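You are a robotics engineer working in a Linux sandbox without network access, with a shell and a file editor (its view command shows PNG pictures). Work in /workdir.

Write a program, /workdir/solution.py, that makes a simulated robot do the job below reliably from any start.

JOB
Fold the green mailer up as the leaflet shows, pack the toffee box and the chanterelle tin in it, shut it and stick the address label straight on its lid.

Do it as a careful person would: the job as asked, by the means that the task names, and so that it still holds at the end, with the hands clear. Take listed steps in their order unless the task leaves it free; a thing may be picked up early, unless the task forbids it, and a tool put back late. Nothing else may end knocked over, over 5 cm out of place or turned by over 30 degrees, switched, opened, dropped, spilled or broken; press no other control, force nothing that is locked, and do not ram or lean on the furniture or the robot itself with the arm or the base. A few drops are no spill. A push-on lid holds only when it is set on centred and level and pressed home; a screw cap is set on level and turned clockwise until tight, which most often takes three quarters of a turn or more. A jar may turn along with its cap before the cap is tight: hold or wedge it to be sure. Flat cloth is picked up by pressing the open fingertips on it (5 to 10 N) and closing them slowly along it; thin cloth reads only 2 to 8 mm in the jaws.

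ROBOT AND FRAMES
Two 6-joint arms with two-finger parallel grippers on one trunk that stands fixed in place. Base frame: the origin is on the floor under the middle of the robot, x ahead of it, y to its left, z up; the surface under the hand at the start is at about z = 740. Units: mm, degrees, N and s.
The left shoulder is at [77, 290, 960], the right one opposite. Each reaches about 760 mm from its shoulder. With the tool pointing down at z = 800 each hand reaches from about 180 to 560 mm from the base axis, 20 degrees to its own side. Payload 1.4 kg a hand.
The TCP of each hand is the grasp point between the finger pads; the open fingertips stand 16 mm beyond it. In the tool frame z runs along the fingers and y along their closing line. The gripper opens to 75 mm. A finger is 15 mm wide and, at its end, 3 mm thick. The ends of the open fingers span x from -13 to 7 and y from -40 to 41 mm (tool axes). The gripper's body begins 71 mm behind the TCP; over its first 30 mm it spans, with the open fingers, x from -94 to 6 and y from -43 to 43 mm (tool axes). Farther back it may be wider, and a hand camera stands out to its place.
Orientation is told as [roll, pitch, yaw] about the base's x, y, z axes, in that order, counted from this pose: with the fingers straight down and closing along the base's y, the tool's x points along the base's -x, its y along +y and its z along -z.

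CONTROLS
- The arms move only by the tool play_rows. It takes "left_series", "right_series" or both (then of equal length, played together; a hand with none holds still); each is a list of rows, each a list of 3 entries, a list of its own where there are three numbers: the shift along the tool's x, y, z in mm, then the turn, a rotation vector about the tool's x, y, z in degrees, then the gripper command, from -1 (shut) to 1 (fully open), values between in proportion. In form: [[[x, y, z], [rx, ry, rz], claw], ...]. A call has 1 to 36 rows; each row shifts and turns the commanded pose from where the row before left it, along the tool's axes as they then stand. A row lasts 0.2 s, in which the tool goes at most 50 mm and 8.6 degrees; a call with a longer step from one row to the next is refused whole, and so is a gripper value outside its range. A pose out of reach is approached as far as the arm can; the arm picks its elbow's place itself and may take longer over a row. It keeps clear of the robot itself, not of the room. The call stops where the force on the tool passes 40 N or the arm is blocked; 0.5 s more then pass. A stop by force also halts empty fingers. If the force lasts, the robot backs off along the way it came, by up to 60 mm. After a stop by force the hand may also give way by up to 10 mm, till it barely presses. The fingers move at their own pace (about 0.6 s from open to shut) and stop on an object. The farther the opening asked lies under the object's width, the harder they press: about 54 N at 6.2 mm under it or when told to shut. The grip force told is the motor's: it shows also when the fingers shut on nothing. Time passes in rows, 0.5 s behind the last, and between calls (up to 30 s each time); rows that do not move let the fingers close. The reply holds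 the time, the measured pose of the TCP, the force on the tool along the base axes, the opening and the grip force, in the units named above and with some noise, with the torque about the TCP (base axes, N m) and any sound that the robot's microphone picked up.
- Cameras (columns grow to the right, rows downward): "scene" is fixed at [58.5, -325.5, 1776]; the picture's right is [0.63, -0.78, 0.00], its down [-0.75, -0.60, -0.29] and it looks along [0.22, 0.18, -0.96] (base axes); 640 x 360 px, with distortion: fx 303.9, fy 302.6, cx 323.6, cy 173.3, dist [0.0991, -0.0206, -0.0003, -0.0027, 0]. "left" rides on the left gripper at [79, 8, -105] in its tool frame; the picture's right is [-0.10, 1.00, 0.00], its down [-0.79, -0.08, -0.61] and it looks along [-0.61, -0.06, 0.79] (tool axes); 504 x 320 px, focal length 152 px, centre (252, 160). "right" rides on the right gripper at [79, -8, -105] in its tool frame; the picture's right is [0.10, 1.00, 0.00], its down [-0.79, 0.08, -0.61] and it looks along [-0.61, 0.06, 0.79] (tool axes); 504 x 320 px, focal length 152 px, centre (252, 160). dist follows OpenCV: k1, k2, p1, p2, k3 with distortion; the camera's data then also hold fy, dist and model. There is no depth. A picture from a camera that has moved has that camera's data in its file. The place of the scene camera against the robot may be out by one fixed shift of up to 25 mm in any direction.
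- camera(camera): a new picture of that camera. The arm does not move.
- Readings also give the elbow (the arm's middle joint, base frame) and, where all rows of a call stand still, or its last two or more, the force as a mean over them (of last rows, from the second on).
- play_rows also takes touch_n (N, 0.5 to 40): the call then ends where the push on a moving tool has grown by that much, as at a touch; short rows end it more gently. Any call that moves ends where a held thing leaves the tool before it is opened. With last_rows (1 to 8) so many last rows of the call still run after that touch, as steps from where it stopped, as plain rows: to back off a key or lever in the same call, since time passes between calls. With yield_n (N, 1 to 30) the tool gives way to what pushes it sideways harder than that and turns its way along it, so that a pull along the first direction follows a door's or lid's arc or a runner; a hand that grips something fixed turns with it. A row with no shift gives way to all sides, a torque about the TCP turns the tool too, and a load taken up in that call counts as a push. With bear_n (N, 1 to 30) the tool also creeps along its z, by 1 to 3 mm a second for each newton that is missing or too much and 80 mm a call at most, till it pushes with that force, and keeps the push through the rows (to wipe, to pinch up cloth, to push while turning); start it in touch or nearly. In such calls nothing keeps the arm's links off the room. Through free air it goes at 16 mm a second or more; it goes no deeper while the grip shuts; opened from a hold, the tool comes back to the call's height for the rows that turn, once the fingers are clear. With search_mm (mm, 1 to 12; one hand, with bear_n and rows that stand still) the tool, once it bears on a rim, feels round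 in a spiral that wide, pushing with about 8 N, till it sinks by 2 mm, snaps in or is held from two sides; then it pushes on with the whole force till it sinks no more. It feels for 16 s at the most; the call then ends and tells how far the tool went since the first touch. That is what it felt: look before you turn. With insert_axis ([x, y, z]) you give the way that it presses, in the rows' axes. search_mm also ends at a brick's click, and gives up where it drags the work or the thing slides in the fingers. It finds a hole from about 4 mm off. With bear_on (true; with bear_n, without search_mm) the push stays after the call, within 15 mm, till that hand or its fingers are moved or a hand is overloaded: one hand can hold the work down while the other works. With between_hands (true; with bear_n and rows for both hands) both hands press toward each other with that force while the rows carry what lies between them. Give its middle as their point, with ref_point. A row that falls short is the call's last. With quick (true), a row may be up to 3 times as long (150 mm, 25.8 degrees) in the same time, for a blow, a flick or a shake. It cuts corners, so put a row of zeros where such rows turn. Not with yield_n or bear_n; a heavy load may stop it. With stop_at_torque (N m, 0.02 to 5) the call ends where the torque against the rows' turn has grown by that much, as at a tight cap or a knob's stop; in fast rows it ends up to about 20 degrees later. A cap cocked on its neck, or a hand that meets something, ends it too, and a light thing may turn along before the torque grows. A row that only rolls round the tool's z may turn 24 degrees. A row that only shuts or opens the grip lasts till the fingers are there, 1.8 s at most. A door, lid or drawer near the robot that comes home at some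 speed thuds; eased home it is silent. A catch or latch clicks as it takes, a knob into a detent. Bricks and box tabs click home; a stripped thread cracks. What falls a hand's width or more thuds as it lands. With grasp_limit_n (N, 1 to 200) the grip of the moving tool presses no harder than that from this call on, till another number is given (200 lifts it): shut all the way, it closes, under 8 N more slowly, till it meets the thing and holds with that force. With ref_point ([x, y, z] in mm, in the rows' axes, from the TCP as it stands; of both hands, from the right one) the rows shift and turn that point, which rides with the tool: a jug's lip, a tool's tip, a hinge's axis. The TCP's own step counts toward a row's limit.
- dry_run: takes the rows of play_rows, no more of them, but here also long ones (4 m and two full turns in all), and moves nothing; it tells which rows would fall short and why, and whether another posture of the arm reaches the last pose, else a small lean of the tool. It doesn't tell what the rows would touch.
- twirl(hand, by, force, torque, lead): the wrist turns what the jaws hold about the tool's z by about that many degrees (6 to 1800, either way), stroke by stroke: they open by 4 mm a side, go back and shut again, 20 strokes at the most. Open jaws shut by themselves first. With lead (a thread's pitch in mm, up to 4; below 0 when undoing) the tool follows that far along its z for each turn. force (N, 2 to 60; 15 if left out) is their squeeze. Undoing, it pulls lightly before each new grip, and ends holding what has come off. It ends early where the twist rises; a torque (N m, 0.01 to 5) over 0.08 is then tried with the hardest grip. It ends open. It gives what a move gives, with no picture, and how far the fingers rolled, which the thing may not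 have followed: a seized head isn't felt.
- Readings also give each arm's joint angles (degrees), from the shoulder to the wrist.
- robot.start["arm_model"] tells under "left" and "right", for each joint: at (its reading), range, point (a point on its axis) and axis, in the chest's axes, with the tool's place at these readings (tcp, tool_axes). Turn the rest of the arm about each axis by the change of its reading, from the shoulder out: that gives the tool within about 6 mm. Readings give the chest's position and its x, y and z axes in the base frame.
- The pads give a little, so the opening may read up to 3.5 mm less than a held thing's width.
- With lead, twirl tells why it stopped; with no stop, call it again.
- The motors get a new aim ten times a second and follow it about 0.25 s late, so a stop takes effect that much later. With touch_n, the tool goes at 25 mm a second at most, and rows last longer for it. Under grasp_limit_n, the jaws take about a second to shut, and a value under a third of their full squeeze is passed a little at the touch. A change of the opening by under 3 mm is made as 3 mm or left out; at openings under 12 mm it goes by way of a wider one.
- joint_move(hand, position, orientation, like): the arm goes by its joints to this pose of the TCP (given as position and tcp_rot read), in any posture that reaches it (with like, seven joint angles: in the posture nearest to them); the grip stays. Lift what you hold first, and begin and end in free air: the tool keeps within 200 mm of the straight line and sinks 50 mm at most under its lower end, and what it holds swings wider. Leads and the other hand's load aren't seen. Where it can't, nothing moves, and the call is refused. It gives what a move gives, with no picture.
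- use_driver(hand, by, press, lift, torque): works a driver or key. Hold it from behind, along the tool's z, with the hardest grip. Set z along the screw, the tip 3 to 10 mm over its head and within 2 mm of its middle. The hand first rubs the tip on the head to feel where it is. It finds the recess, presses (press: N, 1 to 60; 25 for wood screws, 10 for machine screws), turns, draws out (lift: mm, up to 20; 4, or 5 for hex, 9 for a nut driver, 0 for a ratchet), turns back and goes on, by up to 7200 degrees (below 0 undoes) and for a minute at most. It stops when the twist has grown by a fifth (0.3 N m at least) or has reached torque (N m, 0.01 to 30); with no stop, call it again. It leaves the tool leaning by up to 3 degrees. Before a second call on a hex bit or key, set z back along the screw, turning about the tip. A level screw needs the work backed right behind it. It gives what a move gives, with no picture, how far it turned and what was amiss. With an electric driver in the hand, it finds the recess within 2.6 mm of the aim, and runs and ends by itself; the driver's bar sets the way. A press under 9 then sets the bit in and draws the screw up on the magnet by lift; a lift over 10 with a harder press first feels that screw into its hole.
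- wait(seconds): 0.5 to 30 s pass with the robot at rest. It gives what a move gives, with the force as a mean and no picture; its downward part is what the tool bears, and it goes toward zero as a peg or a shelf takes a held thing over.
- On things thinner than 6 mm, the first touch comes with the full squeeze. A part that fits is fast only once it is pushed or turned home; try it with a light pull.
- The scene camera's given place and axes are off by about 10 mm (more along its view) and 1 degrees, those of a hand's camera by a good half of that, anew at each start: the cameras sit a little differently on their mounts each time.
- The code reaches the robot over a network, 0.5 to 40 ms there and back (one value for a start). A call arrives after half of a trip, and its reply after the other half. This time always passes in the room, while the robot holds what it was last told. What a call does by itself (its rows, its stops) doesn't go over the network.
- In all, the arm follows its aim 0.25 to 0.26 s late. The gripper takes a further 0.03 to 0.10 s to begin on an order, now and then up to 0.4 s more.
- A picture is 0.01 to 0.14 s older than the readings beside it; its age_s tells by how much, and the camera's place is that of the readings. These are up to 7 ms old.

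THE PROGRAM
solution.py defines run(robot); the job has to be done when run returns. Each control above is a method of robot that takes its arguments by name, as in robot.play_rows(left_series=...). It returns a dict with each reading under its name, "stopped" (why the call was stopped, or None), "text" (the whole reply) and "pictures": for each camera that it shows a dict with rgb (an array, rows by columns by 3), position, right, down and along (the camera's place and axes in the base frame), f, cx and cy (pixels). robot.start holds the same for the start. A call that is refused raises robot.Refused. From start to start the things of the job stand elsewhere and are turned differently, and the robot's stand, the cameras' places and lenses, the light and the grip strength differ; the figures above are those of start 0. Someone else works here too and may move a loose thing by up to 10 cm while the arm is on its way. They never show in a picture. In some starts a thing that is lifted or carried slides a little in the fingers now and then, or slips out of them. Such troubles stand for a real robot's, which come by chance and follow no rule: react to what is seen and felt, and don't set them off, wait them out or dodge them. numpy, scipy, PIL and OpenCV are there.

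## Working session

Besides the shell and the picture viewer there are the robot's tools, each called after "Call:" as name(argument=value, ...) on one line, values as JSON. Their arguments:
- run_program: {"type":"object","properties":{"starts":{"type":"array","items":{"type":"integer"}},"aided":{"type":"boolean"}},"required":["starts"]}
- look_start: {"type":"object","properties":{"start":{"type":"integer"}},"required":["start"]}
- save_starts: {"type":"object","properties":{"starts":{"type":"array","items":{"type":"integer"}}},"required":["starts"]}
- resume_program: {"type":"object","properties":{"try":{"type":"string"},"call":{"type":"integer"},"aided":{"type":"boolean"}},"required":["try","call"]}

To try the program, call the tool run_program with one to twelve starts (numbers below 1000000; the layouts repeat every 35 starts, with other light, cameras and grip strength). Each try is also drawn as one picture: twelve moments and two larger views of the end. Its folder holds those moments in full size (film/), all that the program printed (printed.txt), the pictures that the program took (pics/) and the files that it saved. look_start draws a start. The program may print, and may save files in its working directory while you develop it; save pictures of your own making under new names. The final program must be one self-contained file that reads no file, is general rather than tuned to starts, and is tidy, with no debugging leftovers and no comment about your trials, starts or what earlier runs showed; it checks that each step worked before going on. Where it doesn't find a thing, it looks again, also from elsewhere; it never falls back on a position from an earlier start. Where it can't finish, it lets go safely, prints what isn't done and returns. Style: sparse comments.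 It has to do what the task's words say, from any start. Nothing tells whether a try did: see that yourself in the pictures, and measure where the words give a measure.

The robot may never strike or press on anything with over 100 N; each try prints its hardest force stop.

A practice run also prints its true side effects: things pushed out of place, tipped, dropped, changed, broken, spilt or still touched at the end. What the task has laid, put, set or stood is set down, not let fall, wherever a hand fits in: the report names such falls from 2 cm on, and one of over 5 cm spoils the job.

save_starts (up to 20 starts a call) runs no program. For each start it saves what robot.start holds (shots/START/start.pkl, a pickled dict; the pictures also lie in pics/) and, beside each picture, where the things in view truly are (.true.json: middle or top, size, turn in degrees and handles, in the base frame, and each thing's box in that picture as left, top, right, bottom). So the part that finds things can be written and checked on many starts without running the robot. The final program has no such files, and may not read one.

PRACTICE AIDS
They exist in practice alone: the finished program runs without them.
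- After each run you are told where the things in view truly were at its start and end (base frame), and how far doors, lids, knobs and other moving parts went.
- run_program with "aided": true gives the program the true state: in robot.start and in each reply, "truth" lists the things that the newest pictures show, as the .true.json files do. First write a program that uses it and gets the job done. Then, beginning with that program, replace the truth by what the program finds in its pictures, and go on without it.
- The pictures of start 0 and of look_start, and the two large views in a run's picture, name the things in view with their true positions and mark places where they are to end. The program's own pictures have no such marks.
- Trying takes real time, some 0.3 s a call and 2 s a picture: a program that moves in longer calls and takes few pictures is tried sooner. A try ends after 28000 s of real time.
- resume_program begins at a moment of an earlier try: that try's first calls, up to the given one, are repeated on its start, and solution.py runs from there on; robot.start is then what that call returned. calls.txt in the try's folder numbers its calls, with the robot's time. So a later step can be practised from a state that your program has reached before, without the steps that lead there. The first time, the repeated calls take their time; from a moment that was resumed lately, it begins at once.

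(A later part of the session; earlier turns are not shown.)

Call:
run_program(starts=[210,213,214,215,216,219,222,224,225,227,228,234])

```text
start 210: the program ran to its end; ended at 996 s after 484 calls; force stops 0; side effects: none; picture: runs/110_start210/film.png
truly, at the start (base frame, mm): green mailer middle [315.0, -50.0, 741.0], turned -88.0 degrees; toffee box middle [475.0, 174.0, 749.0], turned -153.0 degrees; green mailer inside top [319.0, -50.0, 743.0], turned -88.0 degrees; chanterelle tin middle [362.0, 327.0, 749.0], turned 1.0 degrees; address label middle [268.0, -418.0, 815.0], turned -113.0 degrees; green mailer left inner wall middle [308.0, 141.0, 741.0], turned to 0.0 degrees (shut 90.0, open 0.0); green mailer left wall top middle [309.0, 108.0, 741.0], turned to 0.0 degrees (shut 90.0, open 0.0); green mailer right outer wall middle [319.0, -174.0, 741.0], turned to -0.0 degrees (shut 90.0, open 0.0); green mailer right wall top middle [320.0, -208.0, 741.0], turned to 0.0 degrees (shut 90.0, open 0.0); green mailer right back ear middle [404.0, -162.0, 741.0], turned to 0.0 degrees (shut 90.0, open 0.0); green mailer left outer wall middle [310.0, 74.0, 741.0], turned to -0.0 degrees (shut 90.0, open 0.0); green mailer right inner wall middle [321.0, -241.0, 741.0], turned to 0.0 degrees (shut 90.0, open 0.0); green mailer left front ear middle [225.0, 62.0, 741.0], turned to -0.0 degrees (shut 90.0, open 0.0); green mailer left back ear middle [396.0, 68.0, 741.0], turned to 0.0 degrees (shut 90.0, open 0.0); green mailer right front ear middle [233.0, -168.0, 741.0], turned to -0.0 degrees (shut 90.0, open 0.0); green mailer back wall middle [402.0, -47.0, 741.0], turned to -0.0 degrees (shut 90.0, open 0.0)
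truly, at the end (base frame, mm): address label middle [395.0, -105.0, 802.0], turned -77.0 degrees; green mailer left wall top middle [369.0, -7.0, 803.0], turned to 89.0 degrees (shut 90.0, open 0.0); green mailer right wall top middle [412.0, -183.0, 803.0], turned to 90.1 degrees (shut 90.0, open 0.0); green mailer left outer wall middle [368.0, -4.0, 772.0], turned to 89.5 degrees (shut 90.0, open 0.0); label feeder middle [301.0, -437.0, 777.0], turned -105.0 degrees; green mailer left inner wall middle [370.0, -11.0, 773.0], turned to 90.3 degrees (shut 90.0, open 0.0); green mailer right outer wall middle [413.0, -186.0, 772.0], turned to 89.5 degrees (shut 90.0, open 0.0); green mailer right inner wall middle [411.0, -179.0, 773.0], turned to 89.3 degrees (shut 90.0, open 0.0); green mailer front wall middle [336.0, -109.0, 772.0], turned to 89.2 degrees (shut 90.0, open 0.0); green mailer lid middle [391.0, -95.0, 800.0], turned to 91.5 degrees (shut 90.0, open 0.0); flower wreath middle [360.0, -573.0, 818.0], turned -90.0 degrees; leaflet middle [716.0, 77.0, 873.0], turned -78.0 degrees
truly, parts that move: green mailer left inner wall turns from 90 (shut) to 0 (open) degrees: 0 at the start, -0.3 to 105 on the way, 90.3 at the end; green mailer left wall top turns from 90 (shut) to 0 (open) degrees: 0 at the start, -0.3 to 92.6 on the way, 89 at the end; green mailer right outer wall turns from 90 (shut) to 0 (open) degrees: -0 at the start, -0.1 to 90.4 on the way, 89.5 at the end; green mailer right wall top turns from 90 (shut) to 0 (open) degrees: 0 at the start, 0 to 90.7 on the way, 90.1 at the end; green mailer right back ear turns from 90 (shut) to 0 (open) degrees: 0 at the start, -69.7 to 129.7 on the way, 89.5 at the end; green mailer left outer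 wall turns from 90 (shut) to 0 (open) degrees: -0 at the start, -0.9 to 90.4 on the way, 89.5 at the end; green mailer right inner wall turns from 90 (shut) to 0 (open) degrees: 0 at the start, 0 to 109.5 on the way, 89.3 at the end; green mailer left front ear turns from 90 (shut) to 0 (open) degrees: -0 at the start, -10.5 to 137.1 on the way, 89.5 at the end
Setback: the right front ear did not stay in.
Done.

start 213: the program ran to its end; ended at 795 s after 371 calls; force stops 0; side effects: none; picture: runs/110_start213/film.png
truly, at the start (base frame, mm): green mailer middle [444.0, -81.0, 741.0], turned -67.0 degrees; toffee box middle [459.0, 329.0, 749.0], turned -9.0 degrees; green mailer inside top [447.0, -79.0, 743.0], turned -67.0 degrees; chanterelle tin middle [511.0, 172.0, 749.0], turned -112.0 degrees; address label middle [464.0, -414.0, 815.0], turned -82.0 degrees; green mailer front wall middle [364.0, -115.0, 741.0], turned to 0.0 degrees (shut 90.0, open 0.0); green mailer right front ear middle [410.0, -220.0, 741.0], turned to -0.0 degrees (shut 90.0, open 0.0); green mailer right outer wall middle [492.0, -195.0, 741.0], turned to -0.0 degrees (shut 90.0, open 0.0); green mailer left front ear middle [320.0, -9.0, 741.0], turned to -0.0 degrees (shut 90.0, open 0.0); green mailer right wall top middle [505.0, -226.0, 741.0], turned to 0.0 degrees (shut 90.0, open 0.0); green mailer right inner wall middle [519.0, -257.0, 741.0], turned to 0.0 degrees (shut 90.0, open 0.0); green mailer left outer wall middle [395.0, 33.0, 741.0], turned to -0.0 degrees (shut 90.0, open 0.0); green mailer back wall middle [524.0, -47.0, 741.0], turned to -0.0 degrees (shut 90.0, open 0.0); green mailer right back ear middle [568.0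, -153.0, 741.0], turned to 0.0 degrees (shut 90.0, open 0.0); green mailer left wall top middle [382.0, 64.0, 741.0], turned to 0.0 degrees (shut 90.0, open 0.0); green mailer left back ear middle [478.0, 58.0, 741.0], turned to 0.0 degrees (shut 90.0, open 0.0)
truly, at the end (base frame, mm): address label middle [385.0, -101.0, 802.0], turned -79.0 degrees; green mailer left wall top middle [358.0, 2.0, 803.0], turned to 89.4 degrees (shut 90.0, open 0.0); green mailer left outer wall middle [357.0, 6.0, 772.0], turned to 89.5 degrees (shut 90.0, open 0.0); green mailer right wall top middle [398.0, -174.0, 803.0], turned to 89.1 degrees (shut 90.0, open 0.0); green mailer left inner wall middle [359.0, -1.0, 773.0], turned to 90.0 degrees (shut 90.0, open 0.0); green mailer right outer wall middle [399.0, -177.0, 772.0], turned to 89.5 degrees (shut 90.0, open 0.0); green mailer right inner wall middle [397.0, -170.0, 773.0], turned to 90.3 degrees (shut 90.0, open 0.0); green mailer front wall middle [323.0, -98.0, 772.0], turned to 89.5 degrees (shut 90.0, open 0.0); green mailer lid middle [379.0, -86.0, 800.0], turned to 91.5 degrees (shut 90.0, open 0.0); label feeder middle [490.0, -411.0, 777.0], turned -82.0 degrees; flower wreath middle [460.0, -573.0, 818.0], turned -90.0 degrees
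truly, parts that move: green mailer front wall turns from 90 (shut) to 0 (open) degrees: 0 at the start, 0 to 142.2 on the way, 89.5 at the end; green mailer right front ear turns from 90 (shut) to 0 (open) degrees: -0 at the start, -15.8 to 136.2 on the way, 89.5 at the end; green mailer right outer wall turns from 90 (shut) to 0 (open) degrees: -0 at the start, -0.1 to 90.4 on the way, 89.5 at the end; green mailer left front ear turns from 90 (shut) to 0 (open) degrees: -0 at the start, -15.8 to 136.4 on the way, 89.5 at the end; green mailer right wall top turns from 90 (shut) to 0 (open) degrees: 0 at the start, 0 to 90.2 on the way, 89.1 at the end; green mailer right inner wall turns from 90 (shut) to 0 (open) degrees: 0 at the start, -0.1 to 106.5 on the way, 90.3 at the end; green mailer left outer wall turns from 90 (shut) to 0 (open) degrees: -0 at the start, -0 to 90.4 on the way, 89.5 at the end; green mailer back wall turns from 90 (shut) to 0 (open) degrees: -0 at the start, -0 to 160 on the way, 90.9 at the end
Done.

start 214: the program ran to its end; ended at 785 s after 369 calls; force stops 0; side effects: none; picture: runs/110_start214/film.png
truly, at the start (base frame, mm): green mailer middle [455.0, 11.0, 741.0], turned -105.0 degrees; toffee box middle [608.0, 248.0, 749.0], turned -173.0 degrees; green mailer inside top [459.0, 10.0, 743.0], turned -105.0 degrees; chanterelle tin middle [395.0, 333.0, 749.0], turned -52.0 degrees; address label middle [598.0, -357.0, 815.0], turned -74.0 degrees; green mailer left front ear middle [401.0, 144.0, 741.0], turned to -0.0 degrees (shut 90.0, open 0.0); green mailer left wall top middle [495.0, 163.0, 741.0], turned to 0.0 degrees (shut 90.0, open 0.0); green mailer left inner wall middle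 [504.0, 196.0, 741.0], turned to 0.0 degrees (shut 90.0, open 0.0); green mailer left outer wall middle [486.0, 131.0, 741.0], turned to -0.0 degrees (shut 90.0, open 0.0); green mailer right front ear middle [343.0, -78.0, 741.0], turned to -0.0 degrees (shut 90.0, open 0.0); green mailer front wall middle [371.0, 33.0, 741.0], turned to 0.0 degrees (shut 90.0, open 0.0); green mailer right wall top middle [415.0, -142.0, 741.0], turned to 0.0 degrees (shut 90.0, open 0.0); green mailer right outer wall middle [423.0, -109.0, 741.0], turned to -0.0 degrees (shut 90.0, open 0.0); green mailer right inner wall middle [406.0, -174.0, 741.0], turned to 0.0 degrees (shut 90.0, open 0.0); green mailer left back ear middle [567.0, 100.0, 741.0], turned to 0.0 degrees (shut 90.0, open 0.0); green mailer right back ear middle [508.0, -122.0, 741.0], turned to 0.0 degrees (shut 90.0, open 0.0)
truly, at the end (base frame, mm): address label middle [408.0, -96.0, 802.0], turned -79.0 degrees; green mailer left wall top middle [379.0, 1.0, 803.0], turned to 88.7 degrees (shut 90.0, open 0.0); green mailer right wall top middle [417.0, -175.0, 802.0], turned to 90.8 degrees (shut 90.0, open 0.0); green mailer left outer wall middle [378.0, 5.0, 772.0], turned to 89.5 degrees (shut 90.0, open 0.0); green mailer left inner wall middle [380.0, -2.0, 773.0], turned to 90.7 degrees (shut 90.0, open 0.0); green mailer right outer wall middle [418.0, -178.0, 772.0], turned to 89.6 degrees (shut 90.0, open 0.0); green mailer right inner wall middle [416.0, -171.0, 772.0], turned to 88.5 degrees (shut 90.0, open 0.0); green mailer lid middle [398.0, -87.0, 800.0], turned to 91.5 degrees (shut 90.0, open 0.0); green mailer front wall middle [342.0, -99.0, 772.0], turned to 89.5 degrees (shut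 90.0, open 0.0); label feeder middle [623.0, -350.0, 777.0], turned -74.0 degrees
truly, parts that move: green mailer left front ear turns from 90 (shut) to 0 (open) degrees: -0 at the start, -18.7 to 138.4 on the way, 89.5 at the end; green mailer left wall top turns from 90 (shut) to 0 (open) degrees: 0 at the start, -0.2 to 91.9 on the way, 88.7 at the end; green mailer left inner wall turns from 90 (shut) to 0 (open) degrees: 0 at the start, -0.1 to 111.9 on the way, 90.7 at the end; green mailer left outer wall turns from 90 (shut) to 0 (open) degrees: -0 at the start, -0.4 to 90.4 on the way, 89.5 at the end; green mailer right front ear turns from 90 (shut) to 0 (open) degrees: -0 at the start, -18.7 to 134.8 on the way, 89.5 at the end; green mailer front wall turns from 90 (shut) to 0 (open) degrees: 0 at the start, 0 to 143.2 on the way, 89.5 at the end; green mailer right wall top turns from 90 (shut) to 0 (open) degrees: 0 at the start, 0 to 91.7 on the way, 90.8 at the end; green mailer right outer wall turns from 90 (shut) to 0 (open) degrees: -0 at the start, -0.1 to 90.4 on the way, 89.6 at the end
Done.

start 215: the program ran to its end; ended at 777 s after 358 calls; force stops 0; side effects: none; picture: runs/110_start215/film.png
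truly, at the start (base frame, mm): green mailer middle [397.0, 9.0, 741.0], turned -145.0 degrees; toffee box middle [573.0, 321.0, 749.0], turned 46.0 degrees; green mailer inside top [400.0, 6.0, 743.0], turned -145.0 degrees; chanterelle tin middle [404.0, 250.0, 749.0], turned -150.0 degrees; address label middle [403.0, -365.0, 815.0], turned -118.0 degrees; green mailer right back ear middle [353.0, -127.0, 741.0], turned to 0.0 degrees (shut 90.0, open 0.0); green mailer right wall top middle [268.0, -82.0, 741.0], turned to -0.0 degrees (shut 90.0, open 0.0); green mailer right outer wall middle [296.0, -63.0, 741.0], turned to -0.0 degrees (shut 90.0, open 0.0); green mailer right inner wall middle [241.0, -101.0, 741.0], turned to -0.0 degrees (shut 90.0, open 0.0); green mailer right lid wing middle [412.0, -193.0, 741.0], turned to 0.0 degrees (shut 90.0, open 0.0); green mailer right front ear middle [254.0, 13.0, 741.0], turned to -0.0 degrees (shut 90.0, open 0.0); green mailer back wall middle [448.0, -62.0, 741.0], turned to -0.0 degrees (shut 90.0, open 0.0); green mailer lid middle [497.0, -132.0, 741.0], turned to -0.0 degrees (shut 90.0, open 0.0); green mailer front wall middle [347.0, 80.0, 741.0], turned to 0.0 degrees (shut 90.0, open 0.0); label feeder middle [426.0, -377.0, 777.0], turned -118.0 degrees; green mailer tuck flap middle [544.0, -199.0, 741.0], turned to -0.0 degrees (shut 90.0, open 0.0)
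truly, at the end (base frame, mm): address label middle [382.0, -39.0, 802.0], turned -86.0 degrees; green mailer left wall top middle [372.0, 67.0, 803.0], turned to 89.1 degrees (shut 90.0, open 0.0); green mailer right wall top middle [384.0, -113.0, 803.0], turned to 90.0 degrees (shut 90.0, open 0.0); green mailer left outer wall middle [372.0, 70.0, 772.0], turned to 89.5 degrees (shut 90.0, open 0.0); green mailer right outer wall middle [384.0, -117.0, 772.0], turned to 89.5 degrees (shut 90.0, open 0.0); green mailer right inner wall middle [384.0, -109.0, 773.0], turned to 89.3 degrees (shut 90.0, open 0.0); green mailer left inner wall middle [373.0, 63.0, 773.0], turned to 90.3 degrees (shut 90.0, open 0.0); label feeder middle [426.0, -377.0, 777.0], turned -118.0 degrees; green mailer lid middle [379.0, -23.0, 800.0], turned to 91.5 degrees (shut 90.0, open 0.0); green mailer front wall middle [321.0, -27.0, 772.0], turned to 89.4 degrees (shut 90.0, open 0.0)
truly, parts that move: green mailer right back ear turns from 90 (shut) to 0 (open) degrees: 0 at the start, -72.6 to 135.4 on the way, 89.5 at the end; green mailer right wall top turns from 90 (shut) to 0 (open) degrees: -0 at the start, -0.2 to 90.8 on the way, 90 at the end; green mailer right outer wall turns from 90 (shut) to 0 (open) degrees: -0 at the start, -0 to 90.4 on the way, 89.5 at the end; green mailer right inner wall turns from 90 (shut) to 0 (open) degrees: -0 at the start, -0 to 105.3 on the way, 89.3 at the end; green mailer right lid wing turns from 90 (shut) to 0 (open) degrees: 0 at the start, -1.3 to 172 on the way, 99 at the end; green mailer right front ear turns from 90 (shut) to 0 (open) degrees: -0 at the start, -9.9 to 137.1 on the way, 89.5 at the end; green mailer back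 wall turns from 90 (shut) to 0 (open) degrees: -0 at the start, -0 to 159.2 on the way, 90.9 at the end; green mailer lid turns from 90 (shut) to 0 (open) degrees: -0 at the start, -64.7 to 91.5 on the way, 91.5 at the end
Done.

start 216: the program ran to its end; ended at 796 s after 375 calls; force stops 0; side effects: none; picture: runs/110_start216/film.png
truly, at the start (base frame, mm): green mailer middle [507.0, 142.0, 741.0], turned -164.0 degrees; toffee box middle [558.0, 404.0, 749.0], turned -133.0 degrees; green mailer inside top [508.0, 138.0, 743.0], turned -164.0 degrees; chanterelle tin middle [369.0, 421.0, 749.0], turned -119.0 degrees; address label middle [399.0, -291.0, 815.0], turned -70.0 degrees; green mailer right inner wall middle [324.0, 88.0, 741.0], turned to 0.0 degrees (shut 90.0, open 0.0); green mailer right wall top middle [356.0, 98.0, 741.0], turned to 0.0 degrees (shut 90.0, open 0.0); green mailer right back ear middle [421.0, 27.0, 741.0], turned to 0.0 degrees (shut 90.0, open 0.0); green mailer right outer wall middle [388.0, 107.0, 741.0], turned to -0.0 degrees (shut 90.0, open 0.0); green mailer right lid wing middle [455.0, -54.0, 741.0], turned to 0.0 degrees (shut 90.0, open 0.0); green mailer right front ear middle [373.0, 192.0, 741.0], turned to -0.0 degrees (shut 90.0, open 0.0); green mailer back wall middle [531.0, 58.0, 741.0], turned to -0.0 degrees (shut 90.0, open 0.0); green mailer front wall middle [483.0, 225.0, 741.0], turned to 0.0 degrees (shut 90.0, open 0.0); green mailer lid middle [555.0, -24.0, 741.0], turned to -0.0 degrees (shut 90.0, open 0.0); label feeder middle [423.0, -282.0, 777.0], turned -70.0 degrees; green mailer tuck flap middle [578.0, -103.0, 741.0], turned to -0.0 degrees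 (shut 90.0, open 0.0)
truly, at the end (base frame, mm): address label middle [390.0, -24.0, 803.0], turned -85.0 degrees; green mailer left wall top middle [384.0, 82.0, 802.0], turned to 91.1 degrees (shut 90.0, open 0.0); green mailer right wall top middle [401.0, -98.0, 802.0], turned to 90.8 degrees (shut 90.0, open 0.0); label feeder middle [423.0, -282.0, 777.0], turned -70.0 degrees; green mailer left outer wall middle [383.0, 85.0, 772.0], turned to 89.5 degrees (shut 90.0, open 0.0); green mailer right outer wall middle [401.0, -101.0, 772.0], turned to 89.5 degrees (shut 90.0, open 0.0); green mailer left inner wall middle [384.0, 78.0, 772.0], turned to 88.2 degrees (shut 90.0, open 0.0); green mailer right inner wall middle [400.0, -94.0, 772.0], turned to 88.5 degrees (shut 90.0, open 0.0); green mailer lid middle [393.0, -8.0, 800.0], turned to 91.4 degrees (shut 90.0, open 0.0); green mailer front wall middle [336.0, -13.0, 772.0], turned to 89.4 degrees (shut 90.0, open 0.0); flower wreath middle [460.0, -473.0, 818.0], turned -90.0 degrees
truly, parts that move: green mailer right inner wall turns from 90 (shut) to 0 (open) degrees: 0 at the start, 0 to 108.2 on the way, 88.5 at the end; green mailer right wall top turns from 90 (shut) to 0 (open) degrees: 0 at the start, -0.2 to 91.5 on the way, 90.8 at the end; green mailer right back ear turns from 90 (shut) to 0 (open) degrees: 0 at the start, -74.2 to 143.5 on the way, 89.5 at the end; green mailer right outer wall turns from 90 (shut) to 0 (open) degrees: -0 at the start, -0.1 to 90.4 on the way, 89.5 at the end; green mailer right lid wing turns from 90 (shut) to 0 (open) degrees: 0 at the start, -1.4 to 172 on the way, 98.1 at the end; green mailer right front ear turns from 90 (shut) to 0 (open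) degrees: -0 at the start, -22.2 to 136.7 on the way, 89.5 at the end; green mailer back wall turns from 90 (shut) to 0 (open) degrees: -0 at the start, -0 to 159.7 on the way, 91 at the end; green mailer front wall turns from 90 (shut) to 0 (open) degrees: 0 at the start, 0 to 144.4 on the way, 89.4 at the end
Done.

start 219: the program ran to its end; ended at 771 s after 360 calls; force stops 0; side effects: none; picture: runs/110_start219/film.png
truly, at the start (base frame, mm): green mailer middle [406.0, 167.0, 741.0], turned -58.0 degrees; toffee box middle [448.0, 443.0, 749.0], turned -116.0 degrees; green mailer inside top [409.0, 169.0, 743.0], turned -58.0 degrees; chanterelle tin middle [265.0, 455.0, 749.0], turned -108.0 degrees; address label middle [361.0, -348.0, 815.0], turned -53.0 degrees; green mailer right front ear middle [394.0, 24.0, 741.0], turned to -0.0 degrees (shut 90.0, open 0.0); green mailer front wall middle [332.0, 121.0, 741.0], turned to 0.0 degrees (shut 90.0, open 0.0); green mailer left wall top middle [322.0, 300.0, 741.0], turned to 0.0 degrees (shut 90.0, open 0.0); green mailer left outer wall middle [340.0, 272.0, 741.0], turned to -0.0 degrees (shut 90.0, open 0.0); green mailer left front ear middle [272.0, 219.0, 741.0], turned to -0.0 degrees (shut 90.0, open 0.0); green mailer left inner wall middle [304.0, 329.0, 741.0], turned to 0.0 degrees (shut 90.0, open 0.0); green mailer right outer wall middle [472.0, 61.0, 741.0], turned to -0.0 degrees (shut 90.0, open 0.0); green mailer right wall top middle [489.0, 33.0, 741.0], turned to 0.0 degrees (shut 90.0, open 0.0); green mailer left back ear middle [418.0, 309.0, 741.0], turned to 0.0 degrees (shut 90.0, open 0.0); green mailer right inner wall middle [507.0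, 5.0, 741.0], turned to 0.0 degrees (shut 90.0, open 0.0); green mailer back wall middle [480.0, 213.0, 741.0], turned to -0.0 degrees (shut 90.0, open 0.0)
truly, at the end (base frame, mm): address label middle [395.0, -90.0, 803.0], turned -75.0 degrees; label feeder middle [382.0, -332.0, 777.0], turned -53.0 degrees; green mailer left wall top middle [367.0, 16.0, 803.0], turned to 87.8 degrees (shut 90.0, open 0.0); green mailer left outer wall middle [366.0, 19.0, 772.0], turned to 89.5 degrees (shut 90.0, open 0.0); green mailer right wall top middle [415.0, -158.0, 803.0], turned to 87.8 degrees (shut 90.0, open 0.0); green mailer left inner wall middle [368.0, 12.0, 773.0], turned to 91.5 degrees (shut 90.0, open 0.0); green mailer right outer wall middle [416.0, -161.0, 772.0], turned to 89.5 degrees (shut 90.0, open 0.0); green mailer right inner wall middle [414.0, -154.0, 773.0], turned to 91.5 degrees (shut 90.0, open 0.0); green mailer lid middle [392.0, -71.0, 800.0], turned to 91.5 degrees (shut 90.0, open 0.0); green mailer front wall middle [336.0, -86.0, 772.0], turned to 89.5 degrees (shut 90.0, open 0.0)
truly, parts that move: green mailer right front ear turns from 90 (shut) to 0 (open) degrees: -0 at the start, -7.9 to 138.8 on the way, 89.5 at the end; green mailer front wall turns from 90 (shut) to 0 (open) degrees: 0 at the start, 0 to 138.7 on the way, 89.5 at the end; green mailer left wall top turns from 90 (shut) to 0 (open) degrees: 0 at the start, 0 to 91.3 on the way, 87.8 at the end; green mailer left outer wall turns from 90 (shut) to 0 (open) degrees: -0 at the start, -0.6 to 90.4 on the way, 89.5 at the end; green mailer left front ear turns from 90 (shut) to 0 (open) degrees: -0 at the start, -7.9 to 139.2 on the way, 89.5 at the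 end; green mailer left inner wall turns from 90 (shut) to 0 (open) degrees: 0 at the start, 0 to 107.2 on the way, 91.5 at the end; green mailer right outer wall turns from 90 (shut) to 0 (open) degrees: -0 at the start, -0 to 90.4 on the way, 89.5 at the end; green mailer right wall top turns from 90 (shut) to 0 (open) degrees: 0 at the start, -0.2 to 88.5 on the way, 87.8 at the end
Done.

start 222: the program ran to its end; ended at 957 s after 472 calls; force stops 1, the hardest at 40 N; side effects: parcel label is still touched; picture: runs/110_start222/film.png
truly, at the start (base frame, mm): green mailer middle [516.0, 137.0, 741.0], turned 165.0 degrees; toffee box middle [545.0, 323.0, 749.0], turned -148.0 degrees; green mailer inside top [515.0, 133.0, 743.0], turned 165.0 degrees; chanterelle tin middle [365.0, 365.0, 749.0], turned 71.0 degrees; address label middle [533.0, -354.0, 815.0], turned -76.0 degrees; green mailer right lid wing middle [370.0, -3.0, 741.0], turned to 0.0 degrees (shut 90.0, open 0.0); green mailer right back ear middle [383.0, 85.0, 741.0], turned to 0.0 degrees (shut 90.0, open 0.0); green mailer right inner wall middle [332.0, 187.0, 741.0], turned to 0.0 degrees (shut 90.0, open 0.0); green mailer right wall top middle [364.0, 179.0, 741.0], turned to -0.0 degrees (shut 90.0, open 0.0); green mailer tuck flap middle [449.0, -108.0, 741.0], turned to -0.0 degrees (shut 90.0, open 0.0); green mailer lid middle [471.0, -30.0, 741.0], turned to -0.0 degrees (shut 90.0, open 0.0); green mailer right outer wall middle [397.0, 170.0, 741.0], turned to -0.0 degrees (shut 90.0, open 0.0); green mailer right front ear middle [428.0, 250.0, 741.0], turned to -0.0 degrees (shut 90.0, open 0.0); green mailer back wall middle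 [493.0, 53.0, 741.0], turned to -0.0 degrees (shut 90.0, open 0.0); green mailer front wall middle [539.0, 220.0, 741.0], turned to 0.0 degrees (shut 90.0, open 0.0); green mailer left lid wing middle [571.0, -58.0, 741.0], turned to 0.0 degrees (shut 90.0, open 0.0)
truly, at the end (base frame, mm): address label middle [281.0, -198.0, 871.0], turned -118.0 degrees; green mailer left wall top middle [372.0, 78.0, 803.0], turned to 89.8 degrees (shut 90.0, open 0.0); green mailer right wall top middle [390.0, -101.0, 802.0], turned to 91.5 degrees (shut 90.0, open 0.0); green mailer left outer wall middle [372.0, 81.0, 772.0], turned to 89.5 degrees (shut 90.0, open 0.0); green mailer left inner wall middle [373.0, 74.0, 773.0], turned to 89.6 degrees (shut 90.0, open 0.0); green mailer right outer wall middle [390.0, -105.0, 772.0], turned to 89.6 degrees (shut 90.0, open 0.0); green mailer right inner wall middle [389.0, -98.0, 772.0], turned to 87.8 degrees (shut 90.0, open 0.0); green mailer lid middle [382.0, -12.0, 800.0], turned to 91.5 degrees (shut 90.0, open 0.0); green mailer front wall middle [325.0, -17.0, 772.0], turned to 89.5 degrees (shut 90.0, open 0.0); label feeder middle [558.0, -347.0, 777.0], turned -76.0 degrees; flower wreath middle [510.0, -573.0, 818.0], turned -90.0 degrees
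truly, parts that move: green mailer right lid wing turns from 90 (shut) to 0 (open) degrees: 0 at the start, -1 to 172 on the way, 99.4 at the end; green mailer right back ear turns from 90 (shut) to 0 (open) degrees: 0 at the start, -73.8 to 141.1 on the way, 89.5 at the end; green mailer right inner wall turns from 90 (shut) to 0 (open) degrees: 0 at the start, 0 to 107.2 on the way, 87.8 at the end; green mailer right wall top turns from 90 (shut) to 0 (open) degrees: -0 at the start, -0 to 92.1 on the way, 91.5 at the end; green mailer tuck flap turns from 90 (shut) to 0 (open) degrees: -0 at the start, -0 to 124.1 on the way, 88.1 at the end; green mailer lid turns from 90 (shut) to 0 (open) degrees: -0 at the start, -63.9 to 91.5 on the way, 91.5 at the end; green mailer right outer wall turns from 90 (shut) to 0 (open) degrees: -0 at the start, -0 to 90.4 on the way, 89.6 at the end; green mailer right front ear turns from 90 (shut) to 0 (open) degrees: -0 at the start, -13.4 to 134.8 on the way, 89.5 at the end
Setback: the jaws missed the chanterelle tin.
Setback: the right hand was stopped.
Setback: the label is not to be seen on its feeder.
Setback: the label is not to be seen on its feeder.
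Setback: the label is not to be seen on its feeder.
Setback: the label is not to be seen on its feeder.
Not done: stick the label on; rub the label down.

start 224: the program ran to its end; ended at 799 s after 378 calls; force stops 0; side effects: none; picture: runs/110_start224/film.png
truly, at the start (base frame, mm): green mailer middle [463.0, 39.0, 741.0], turned -13.0 degrees; toffee box middle [394.0, 369.0, 749.0], turned 76.0 degrees; green mailer inside top [464.0, 43.0, 743.0], turned -13.0 degrees; chanterelle tin middle [461.0, 522.0, 749.0], turned 149.0 degrees; address label middle [345.0, -230.0, 815.0], turned -74.0 degrees; green mailer left front ear middle [332.0, -19.0, 741.0], turned to -0.0 degrees (shut 90.0, open 0.0); green mailer left wall top middle [309.0, 74.0, 741.0], turned to -0.0 degrees (shut 90.0, open 0.0); green mailer left inner wall middle [277.0, 81.0, 741.0], turned to -0.0 degrees (shut 90.0, open 0.0); green mailer left outer wall middle [342.0, 66.0, 741.0], turned to -0.0 degrees (shut 90.0, open 0.0); label feeder middle [370.0, -222.0, 777.0], turned -74.0 degrees; green mailer front wall middle [444.0, -45.0, 741.0], turned to 0.0 degrees (shut 90.0, open 0.0); green mailer left back ear middle [370.0, 148.0, 741.0], turned to 0.0 degrees (shut 90.0, open 0.0); green mailer back wall middle [483.0, 124.0, 741.0], turned to -0.0 degrees (shut 90.0, open 0.0); green mailer right front ear middle [557.0, -70.0, 741.0], turned to -0.0 degrees (shut 90.0, open 0.0); green mailer left lid wing middle [400.0, 231.0, 741.0], turned to 0.0 degrees (shut 90.0, open 0.0); green mailer right outer wall middle [584.0, 12.0, 741.0], turned to -0.0 degrees (shut 90.0, open 0.0)
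truly, at the end (base frame, mm): address label middle [379.0, -24.0, 803.0], turned -84.0 degrees; label feeder middle [370.0, -222.0, 777.0], turned -74.0 degrees; green mailer left wall top middle [366.0, 86.0, 803.0], turned to 88.5 degrees (shut 90.0, open 0.0); green mailer right wall top middle [385.0, -93.0, 803.0], turned to 90.1 degrees (shut 90.0, open 0.0); green mailer left outer wall middle [366.0, 89.0, 772.0], turned to 89.5 degrees (shut 90.0, open 0.0); green mailer left inner wall middle [366.0, 82.0, 773.0], turned to 90.8 degrees (shut 90.0, open 0.0); green mailer right outer wall middle [385.0, -97.0, 772.0], turned to 89.5 degrees (shut 90.0, open 0.0); green mailer right inner wall middle [385.0, -90.0, 773.0], turned to 89.2 degrees (shut 90.0, open 0.0); green mailer lid middle [376.0, -4.0, 800.0], turned to 91.4 degrees (shut 90.0, open 0.0); green mailer front wall middle [319.0, -10.0, 772.0], turned to 89.4 degrees (shut 90.0, open 0.0); flower wreath middle [460.0, -423.0, 818.0], turned -90.0 degrees; flower wreath middle [460.0, -537.0, 818.0], turned -90.0 degrees
truly, parts that move: green mailer left front ear turns from 90 (shut) to 0 (open) degrees: -0 at the start, -8.7 to 136.4 on the way, 89.5 at the end; green mailer left wall top turns from 90 (shut) to 0 (open) degrees: -0 at the start, -0.1 to 91.7 on the way, 88.5 at the end; green mailer left inner wall turns from 90 (shut) to 0 (open) degrees: -0 at the start, -0 to 110.1 on the way, 90.8 at the end; green mailer left outer wall turns from 90 (shut) to 0 (open) degrees: -0 at the start, -0.1 to 90.4 on the way, 89.5 at the end; green mailer front wall turns from 90 (shut) to 0 (open) degrees: 0 at the start, 0 to 139.1 on the way, 89.4 at the end; green mailer left back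 ear turns from 90 (shut) to 0 (open) degrees: 0 at the start, -72.2 to 133.3 on the way, 89.5 at the end; green mailer back wall turns from 90 (shut) to 0 (open) degrees: -0 at the start, -0 to 159.1 on the way, 91 at the end; green mailer right front ear turns from 90 (shut) to 0 (open) degrees: -0 at the start, -8.7 to 137.7 on the way, 89.5 at the end
Done.

start 225: the program ran to its end; ended at 860 s after 400 calls; force stops 0; side effects: none; picture: runs/110_start225/film.png
truly, at the start (base frame, mm): green mailer middle [386.0, 220.0, 741.0], turned 42.0 degrees; toffee box middle [600.0, 389.0, 749.0], turned 117.0 degrees; green mailer inside top [383.0, 223.0, 743.0], turned 42.0 degrees; chanterelle tin middle [447.0, 499.0, 749.0], turned -53.0 degrees; address label middle [372.0, -274.0, 815.0], turned -96.0 degrees; green mailer lid middle [270.0, 348.0, 741.0], turned to -0.0 degrees (shut 90.0, open 0.0); green mailer back wall middle [327.0, 285.0, 741.0], turned to -0.0 degrees (shut 90.0, open 0.0); green mailer right lid wing middle [347.0, 419.0, 741.0], turned to 0.0 degrees (shut 90.0, open 0.0); green mailer left inner wall middle [244.0, 92.0, 741.0], turned to 0.0 degrees (shut 90.0, open 0.0); green mailer right back ear middle [413.0, 361.0, 741.0], turned to 0.0 degrees (shut 90.0, open 0.0); green mailer left wall top middle [269.0, 114.0, 741.0], turned to 0.0 degrees (shut 90.0, open 0.0); green mailer tuck flap middle [215.0, 408.0, 741.0], turned to -0.0 degrees (shut 90.0, open 0.0); green mailer left front ear middle [358.0, 79.0, 741.0], turned to -0.0 degrees (shut 90.0, open 0.0); green mailer left outer wall middle [294.0, 137.0, 741.0], turned to -0.0 degrees (shut 90.0, open 0.0); green mailer left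 lid wing middle [192.0, 278.0, 741.0], turned to 0.0 degrees (shut 90.0, open 0.0); green mailer left back ear middle [243.0, 206.0, 741.0], turned to 0.0 degrees (shut 90.0, open 0.0)
truly, at the end (base frame, mm): address label middle [393.0, -29.0, 802.0], turned -90.0 degrees; label feeder middle [405.0, -274.0, 777.0], turned -92.0 degrees; green mailer left wall top middle [390.0, 71.0, 803.0], turned to 89.9 degrees (shut 90.0, open 0.0); green mailer right wall top middle [389.0, -110.0, 803.0], turned to 90.3 degrees (shut 90.0, open 0.0); green mailer left outer wall middle [390.0, 74.0, 772.0], turned to 89.5 degrees (shut 90.0, open 0.0); green mailer left inner wall middle [390.0, 67.0, 773.0], turned to 89.4 degrees (shut 90.0, open 0.0); green mailer right outer wall middle [389.0, -113.0, 772.0], turned to 89.5 degrees (shut 90.0, open 0.0); green mailer right inner wall middle [389.0, -106.0, 772.0], turned to 89.0 degrees (shut 90.0, open 0.0); flower wreath middle [410.0, -423.0, 818.0], turned -90.0 degrees; green mailer lid middle [390.0, -19.0, 800.0], turned to 91.4 degrees (shut 90.0, open 0.0); green mailer front wall middle [332.0, -19.0, 772.0], turned to 89.4 degrees (shut 90.0, open 0.0); peg dancer middle [320.0, -560.0, 766.0], turned -97.0 degrees; peg dancer middle [380.0, -620.0, 766.0], turned -66.0 degrees; peg dancer middle [310.0, -630.0, 766.0], turned -96.0 degrees
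truly, parts that move: green mailer lid turns from 90 (shut) to 0 (open) degrees: -0 at the start, -72.7 to 91.5 on the way, 91.4 at the end; green mailer back wall turns from 90 (shut) to 0 (open) degrees: -0 at the start, -0.1 to 161 on the way, 91 at the end; green mailer right lid wing turns from 90 (shut) to 0 (open) degrees: 0 at the start, -2.2 to 172 on the way, 99.5 at the end; green mailer left inner wall turns from 90 (shut) to 0 (open) degrees: 0 at the start, 0 to 105.5 on the way, 89.4 at the end; green mailer right back ear turns from 90 (shut) to 0 (open) degrees: 0 at the start, -78.3 to 140.3 on the way, 89.5 at the end; green mailer left wall top turns from 90 (shut) to 0 (open) degrees: 0 at the start, 0 to 92.4 on the way, 89.9 at the end; green mailer tuck flap turns from 90 (shut) to 0 (open) degrees: -0 at the start, -0 to 115.5 on the way, 88.2 at the end; green mailer left front ear turns from 90 (shut) to 0 (open) degrees: -0 at the start, -22.8 to 134.3 on the way, 89.5 at the end
Done.

start 227: the program ran to its end; ended at 806 s after 386 calls; force stops 0; side effects: none; picture: runs/110_start227/film.png
truly, at the start (base frame, mm): green mailer middle [432.0, -74.0, 741.0], turned 118.0 degrees; toffee box middle [501.0, 246.0, 749.0], turned 99.0 degrees; green mailer inside top [428.0, -76.0, 743.0], turned 118.0 degrees; chanterelle tin middle [377.0, 292.0, 749.0], turned -5.0 degrees; address label middle [404.0, -374.0, 815.0], turned -83.0 degrees; green mailer right inner wall middle [341.0, 94.0, 741.0], turned to 0.0 degrees (shut 90.0, open 0.0); green mailer back wall middle [355.0, -116.0, 741.0], turned to -0.0 degrees (shut 90.0, open 0.0); green mailer left lid wing middle [329.0, -248.0, 741.0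], turned to 0.0 degrees (shut 90.0, open 0.0); green mailer lid middle [280.0, -156.0, 741.0], turned to -0.0 degrees (shut 90.0, open 0.0); green mailer left back ear middle [411.0, -216.0, 741.0], turned to 0.0 degrees (shut 90.0, open 0.0); green mailer right wall top middle [357.0, 65.0, 741.0], turned to 0.0 degrees (shut 90.0, open 0.0); green mailer right outer wall middle [373.0, 35.0, 741.0], turned to -0.0 degrees (shut 90.0, open 0.0); green mailer tuck flap middle [208.0, -195.0, 741.0], turned to -0.0 degrees (shut 90.0, open 0.0); green mailer left outer wall middle [491.0, -183.0, 741.0], turned to -0.0 degrees (shut 90.0, open 0.0); green mailer right back ear middle [302.0, -14.0, 741.0], turned to 0.0 degrees (shut 90.0, open 0.0); green mailer right front ear middle [453.0, 68.0, 741.0], turned to -0.0 degrees (shut 90.0, open 0.0)
truly, at the end (base frame, mm): address label middle [388.0, -52.0, 803.0], turned -89.0 degrees; green mailer left wall top middle [384.0, 55.0, 803.0], turned to 89.2 degrees (shut 90.0, open 0.0); green mailer right wall top middle [390.0, -125.0, 803.0], turned to 89.7 degrees (shut 90.0, open 0.0); green mailer left outer wall middle [383.0, 58.0, 772.0], turned to 89.5 degrees (shut 90.0, open 0.0); green mailer left inner wall middle [384.0, 51.0, 773.0], turned to 90.1 degrees (shut 90.0, open 0.0); green mailer right outer wall middle [390.0, -128.0, 772.0], turned to 89.5 degrees (shut 90.0, open 0.0); green mailer right inner wall middle [390.0, -121.0, 773.0], turned to 89.6 degrees (shut 90.0, open 0.0); label feeder middle [429.0, -371.0, 777.0], turned -83.0 degrees; green mailer lid middle [387.0, -35.0, 800.0], turned to 91.5 degrees (shut 90.0, open 0.0); green mailer front wall middle [330.0, -37.0, 772.0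], turned to 89.5 degrees (shut 90.0, open 0.0)
truly, parts that move: green mailer right inner wall turns from 90 (shut) to 0 (open) degrees: 0 at the start, 0 to 103.9 on the way, 89.6 at the end; green mailer back wall turns from 90 (shut) to 0 (open) degrees: -0 at the start, -0.1 to 158.6 on the way, 90.9 at the end; green mailer left lid wing turns from 90 (shut) to 0 (open) degrees: 0 at the start, 0 to 172 on the way, 103.2 at the end; green mailer lid turns from 90 (shut) to 0 (open) degrees: -0 at the start, -64.7 to 91.5 on the way, 91.5 at the end; green mailer left back ear turns from 90 (shut) to 0 (open) degrees: 0 at the start, -70.6 to 134.4 on the way, 89.5 at the end; green mailer right wall top turns from 90 (shut) to 0 (open) degrees: 0 at the start, 0 to 90.3 on the way, 89.7 at the end; green mailer right outer wall turns from 90 (shut) to 0 (open) degrees: -0 at the start, -0 to 90.4 on the way, 89.5 at the end; green mailer tuck flap turns from 90 (shut) to 0 (open) degrees: -0 at the start, -0 to 115.4 on the way, 88.1 at the end
Done.

start 228: the program ran to its end; ended at 783 s after 363 calls; force stops 0; side effects: none; picture: runs/110_start228/film.png
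truly, at the start (base frame, mm): green mailer middle [512.0, 132.0, 741.0], turned 62.0 degrees; toffee box middle [685.0, 481.0, 749.0], turned -49.0 degrees; green mailer inside top [508.0, 134.0, 743.0], turned 62.0 degrees; chanterelle tin middle [531.0, 426.0, 749.0], turned 10.0 degrees; address label middle [614.0, -210.0, 815.0], turned -65.0 degrees; green mailer left inner wall middle [423.0, -37.0, 741.0], turned to 0.0 degrees (shut 90.0, open 0.0); green mailer left back ear middle [383.0, 70.0, 741.0], turned to 0.0 degrees (shut 90.0, open 0.0); green mailer left wall top middle [439.0, -8.0, 741.0], turned to 0.0 degrees (shut 90.0, open 0.0); green mailer left lid wing middle [310.0, 120.0, 741.0], turned to 0.0 degrees (shut 90.0, open 0.0); green mailer left outer wall middle [454.0, 22.0, 741.0], turned to -0.0 degrees (shut 90.0, open 0.0); green mailer left front ear middle [534.0, -10.0, 741.0], turned to -0.0 degrees (shut 90.0, open 0.0); green mailer back wall middle [435.0, 172.0, 741.0], turned to -0.0 degrees (shut 90.0, open 0.0); green mailer lid middle [359.0, 212.0, 741.0], turned to -0.0 degrees (shut 90.0, open 0.0); green mailer tuck flap middle [287.0, 250.0, 741.0], turned to -0.0 degrees (shut 90.0, open 0.0); green mailer right lid wing middle [407.0, 305.0, 741.0], turned to 0.0 degrees (shut 90.0, open 0.0); green mailer front wall middle [589.0, 92.0, 741.0], turned to 0.0 degrees (shut 90.0, open 0.0)
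truly, at the end (base frame, mm): address label middle [396.0, -55.0, 803.0], turned -88.0 degrees; green mailer left wall top middle [392.0, 47.0, 803.0], turned to 89.6 degrees (shut 90.0, open 0.0); green mailer right wall top middle [399.0, -133.0, 802.0], turned to 91.5 degrees (shut 90.0, open 0.0); green mailer left outer wall middle [392.0, 50.0, 772.0], turned to 89.5 degrees (shut 90.0, open 0.0); green mailer left inner wall middle [393.0, 43.0, 773.0], turned to 89.7 degrees (shut 90.0, open 0.0); green mailer right outer wall middle [399.0, -137.0, 772.0], turned to 89.6 degrees (shut 90.0, open 0.0); green mailer right inner wall middle [399.0, -129.0, 772.0], turned to 87.9 degrees (shut 90.0, open 0.0); green mailer right lid wing middle [399.0, -122.0, 778.0], turned to 98.8 degrees (shut 90.0, open 0.0); green mailer lid middle [396.0, -43.0, 800.0], turned to 91.3 degrees (shut 90.0, open 0.0); green mailer front wall middle [339.0, -45.0, 772.0], turned to 89.3 degrees (shut 90.0, open 0.0); flower wreath middle [510.0, -473.0, 818.0], turned -90.0 degrees; label feeder middle [637.0, -199.0, 777.0], turned -65.0 degrees; flower wreath middle [510.0, -587.0, 818.0], turned -90.0 degrees; peg dancer middle [420.0, -610.0, 766.0], turned -97.0 degrees
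truly, parts that move: green mailer left inner wall turns from 90 (shut) to 0 (open) degrees: 0 at the start, 0 to 110.2 on the way, 89.7 at the end; green mailer left back ear turns from 90 (shut) to 0 (open) degrees: 0 at the start, -76.8 to 145.7 on the way, 89.5 at the end; green mailer left wall top turns from 90 (shut) to 0 (open) degrees: 0 at the start, -0.1 to 92.2 on the way, 89.6 at the end; green mailer left lid wing turns from 90 (shut) to 0 (open) degrees: 0 at the start, 0 to 172 on the way, 103.1 at the end; green mailer left outer wall turns from 90 (shut) to 0 (open) degrees: -0 at the start, -0.6 to 90.4 on the way, 89.5 at the end; green mailer left front ear turns from 90 (shut) to 0 (open) degrees: -0 at the start, -15.4 to 135 on the way, 89.5 at the end; green mailer back wall turns from 90 (shut) to 0 (open) degrees: -0 at the start, -0 to 160.5 on the way, 91.1 at the end; green mailer lid turns from 90 (shut) to 0 (open) degrees: -0 at the start, -68.3 to 91.5 on the way, 91.3 at the end
Done.

start 234: the program ran to its end; ended at 760 s after 355 calls; force stops 2, the hardest at 44 N; side effects: none; picture: runs/110_start234/film.png
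truly, at the start (base frame, mm): green mailer middle [354.0, -96.0, 741.0], turned -92.0 degrees; toffee box middle [631.0, 183.0, 749.0], turned -8.0 degrees; green mailer inside top [358.0, -96.0, 743.0], turned -92.0 degrees; chanterelle tin middle [513.0, 121.0, 749.0], turned 71.0 degrees; address label middle [553.0, -372.0, 815.0], turned -72.0 degrees; green mailer right outer wall middle [350.0, -220.0, 741.0], turned to -0.0 degrees (shut 90.0, open 0.0); green mailer right wall top middle [349.0, -254.0, 741.0], turned to 0.0 degrees (shut 90.0, open 0.0); green mailer right front ear middle [265.0, -208.0, 741.0], turned to -0.0 degrees (shut 90.0, open 0.0); green mailer right inner wall middle [348.0, -287.0, 741.0], turned to 0.0 degrees (shut 90.0, open 0.0); green mailer right back ear middle [436.0, -214.0, 741.0], turned to 0.0 degrees (shut 90.0, open 0.0); green mailer front wall middle [267.0, -93.0, 741.0], turned to -0.0 degrees (shut 90.0, open 0.0); green mailer back wall middle [441.0, -99.0, 741.0], turned to -0.0 degrees (shut 90.0, open 0.0); green mailer right lid wing middle [524.0, -206.0, 741.0], turned to 0.0 degrees (shut 90.0, open 0.0); green mailer lid middle [526.0, -101.0, 741.0], turned to -0.0 degrees (shut 90.0, open 0.0); green mailer left front ear middle [272.0, 21.0, 741.0], turned to -0.0 degrees (shut 90.0, open 0.0); green mailer left outer wall middle [358.0, 28.0, 741.0], turned to -0.0 degrees (shut 90.0, open 0.0)
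truly, at the end (base frame, mm): address label middle [387.0, -91.0, 803.0], turned -76.0 degrees; green mailer left wall top middle [361.0, 15.0, 803.0], turned to 90.1 degrees (shut 90.0, open 0.0); green mailer right wall top middle [409.0, -159.0, 803.0], turned to 90.0 degrees (shut 90.0, open 0.0); green mailer left outer wall middle [360.0, 18.0, 772.0], turned to 89.5 degrees (shut 90.0, open 0.0); green mailer left inner wall middle [362.0, 11.0, 773.0], turned to 89.3 degrees (shut 90.0, open 0.0); green mailer right outer wall middle [410.0, -163.0, 772.0], turned to 89.5 degrees (shut 90.0, open 0.0); green mailer right inner wall middle [408.0, -156.0, 773.0], turned to 89.3 degrees (shut 90.0, open 0.0); green mailer front wall middle [330.0, -87.0, 772.0], turned to 89.4 degrees (shut 90.0, open 0.0); green mailer lid middle [385.0, -72.0, 800.0], turned to 91.4 degrees (shut 90.0, open 0.0); label feeder middle [578.0, -364.0, 777.0], turned -72.0 degrees; flower wreath middle [460.0, -623.0, 818.0], turned -90.0 degrees
truly, parts that move: green mailer right outer wall turns from 90 (shut) to 0 (open) degrees: -0 at the start, -0.1 to 90.4 on the way, 89.5 at the end; green mailer right wall top turns from 90 (shut) to 0 (open) degrees: 0 at the start, 0 to 91.5 on the way, 90 at the end; green mailer right front ear turns from 90 (shut) to 0 (open) degrees: -0 at the start, -19.2 to 135.1 on the way, 89.5 at the end; green mailer right inner wall turns from 90 (shut) to 0 (open) degrees: 0 at the start, 0 to 106.1 on the way, 89.3 at the end; green mailer right back ear turns from 90 (shut) to 0 (open) degrees: 0 at the start, -70.5 to 134.5 on the way, 89.5 at the end; green mailer front wall turns from 90 (shut) to 0 (open) degrees: -0 at the start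, -0 to 143.3 on the way, 89.4 at the end; green mailer back wall turns from 90 (shut) to 0 (open) degrees: -0 at the start, -0 to 158.6 on the way, 91 at the end; green mailer right lid wing turns from 90 (shut) to 0 (open) degrees: 0 at the start, -0.7 to 172 on the way, 98.9 at the end
Done.
```

```bash
cd /workdir; cat > /tmp/calls.py <<'E'
import sys
L=[l.split() for l in open(sys.argv[1]+'/calls.txt') if l[0].isdigit()]
a,b=map(int,sys.argv[2:4]); print(' '.join(f"{l[0]}:{l[1]}{l[3][0]}" for l in L[a-1:b]))
E
python3 /tmp/calls.py runs/110_start222 345 410; ls runs/110_start222/pics/*.png | xargs -n1 basename | tail -48 | tr '\n' ' '; ls runs/110_start222/film; head -3 runs/110_start222/calls.txt; cat runs/110_start222/pics/$(ls runs/110_start222/pics | tail -2 | head -1) | tr -d ' \n' | cut -c1-400
```

```text
345:736.2c 346:736.3c 347:742.7p 348:745.9p 349:745.9c 350:750.7p 351:752.0p 352:753.2p 353:754.9p 354:756.5p 355:757.7p 356:759.2p 357:760.3p 358:761.6p 359:762.8p 360:764.1p 361:765.2p 362:766.0p 363:770.1p 364:775.4p 365:788.0w 366:792.7p 367:797.1p 368:799.0p 369:799.0c 370:799.1c 371:801.7p 372:801.7c 373:801.8c 374:806.3p 375:808.8p 376:808.9c 377:810.2p 378:816.0p 379:816.8p 380:818.4p 381:819.1p 382:820.9p 383:823.8p 384:826.4p 385:826.4c 386:826.5c 387:828.8p 388:828.8c 389:828.9c 390:833.7p 391:836.3p 392:836.3c 393:840.2p 394:840.3c 395:842.5p 396:842.6c 397:846.5p 398:846.6c 399:849.0p 400:849.0c 401:850.6p 402:852.1p 403:852.9p 404:854.4p 405:856.5p 406:858.5p 407:858.5c 408:858.5c 409:861.1p 410:861.2c
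384_left.png 385_right.png 386_left.png 387_right.png 389_left.png 390_right.png 393_right.png 415_left.png 416_right.png 418_left.png 419_right.png 422_right.png 431_left.png 432_right.png 434_left.png 435_right.png 438_right.png 440_right.png 443_right.png 445_right.png 447_right.png 454_left.png 455_right.png 457_left.png 458_right.png 461_right.png 463_right.png 465_right.png 467_right.png 469_right.png 477_left.png 478_right.png 480_left.png 481_right.png 484_right.png 486_right.png 488_right.png 490_right.png 492_right.png 499_left.png 500_right.png 502_left.png 503_right.png 507_right.png 509_right.png 511_right.png 513_right.png 515_right.png 00_0s.png
01_54s.png
02_94s.png
03_123s.png
04_157s.png
05_235s.png
06_296s.png
07_420s.png
08_523s.png
09_646s.png
10_888s.png
11_957s.png
1 1.4 s play_rows
2 1.4 s camera
3 1.4 s camera
{"position":[466.0,-309.0,992.8],"right":[-0.8183,-0.2758,-0.5042],"down":[-0.5522,0.6208,0.5566],"along":[0.1594,0.7339,-0.6603],"f":151.7,"cx":252.0,"cy":160.0,"age_s":0.04}
```

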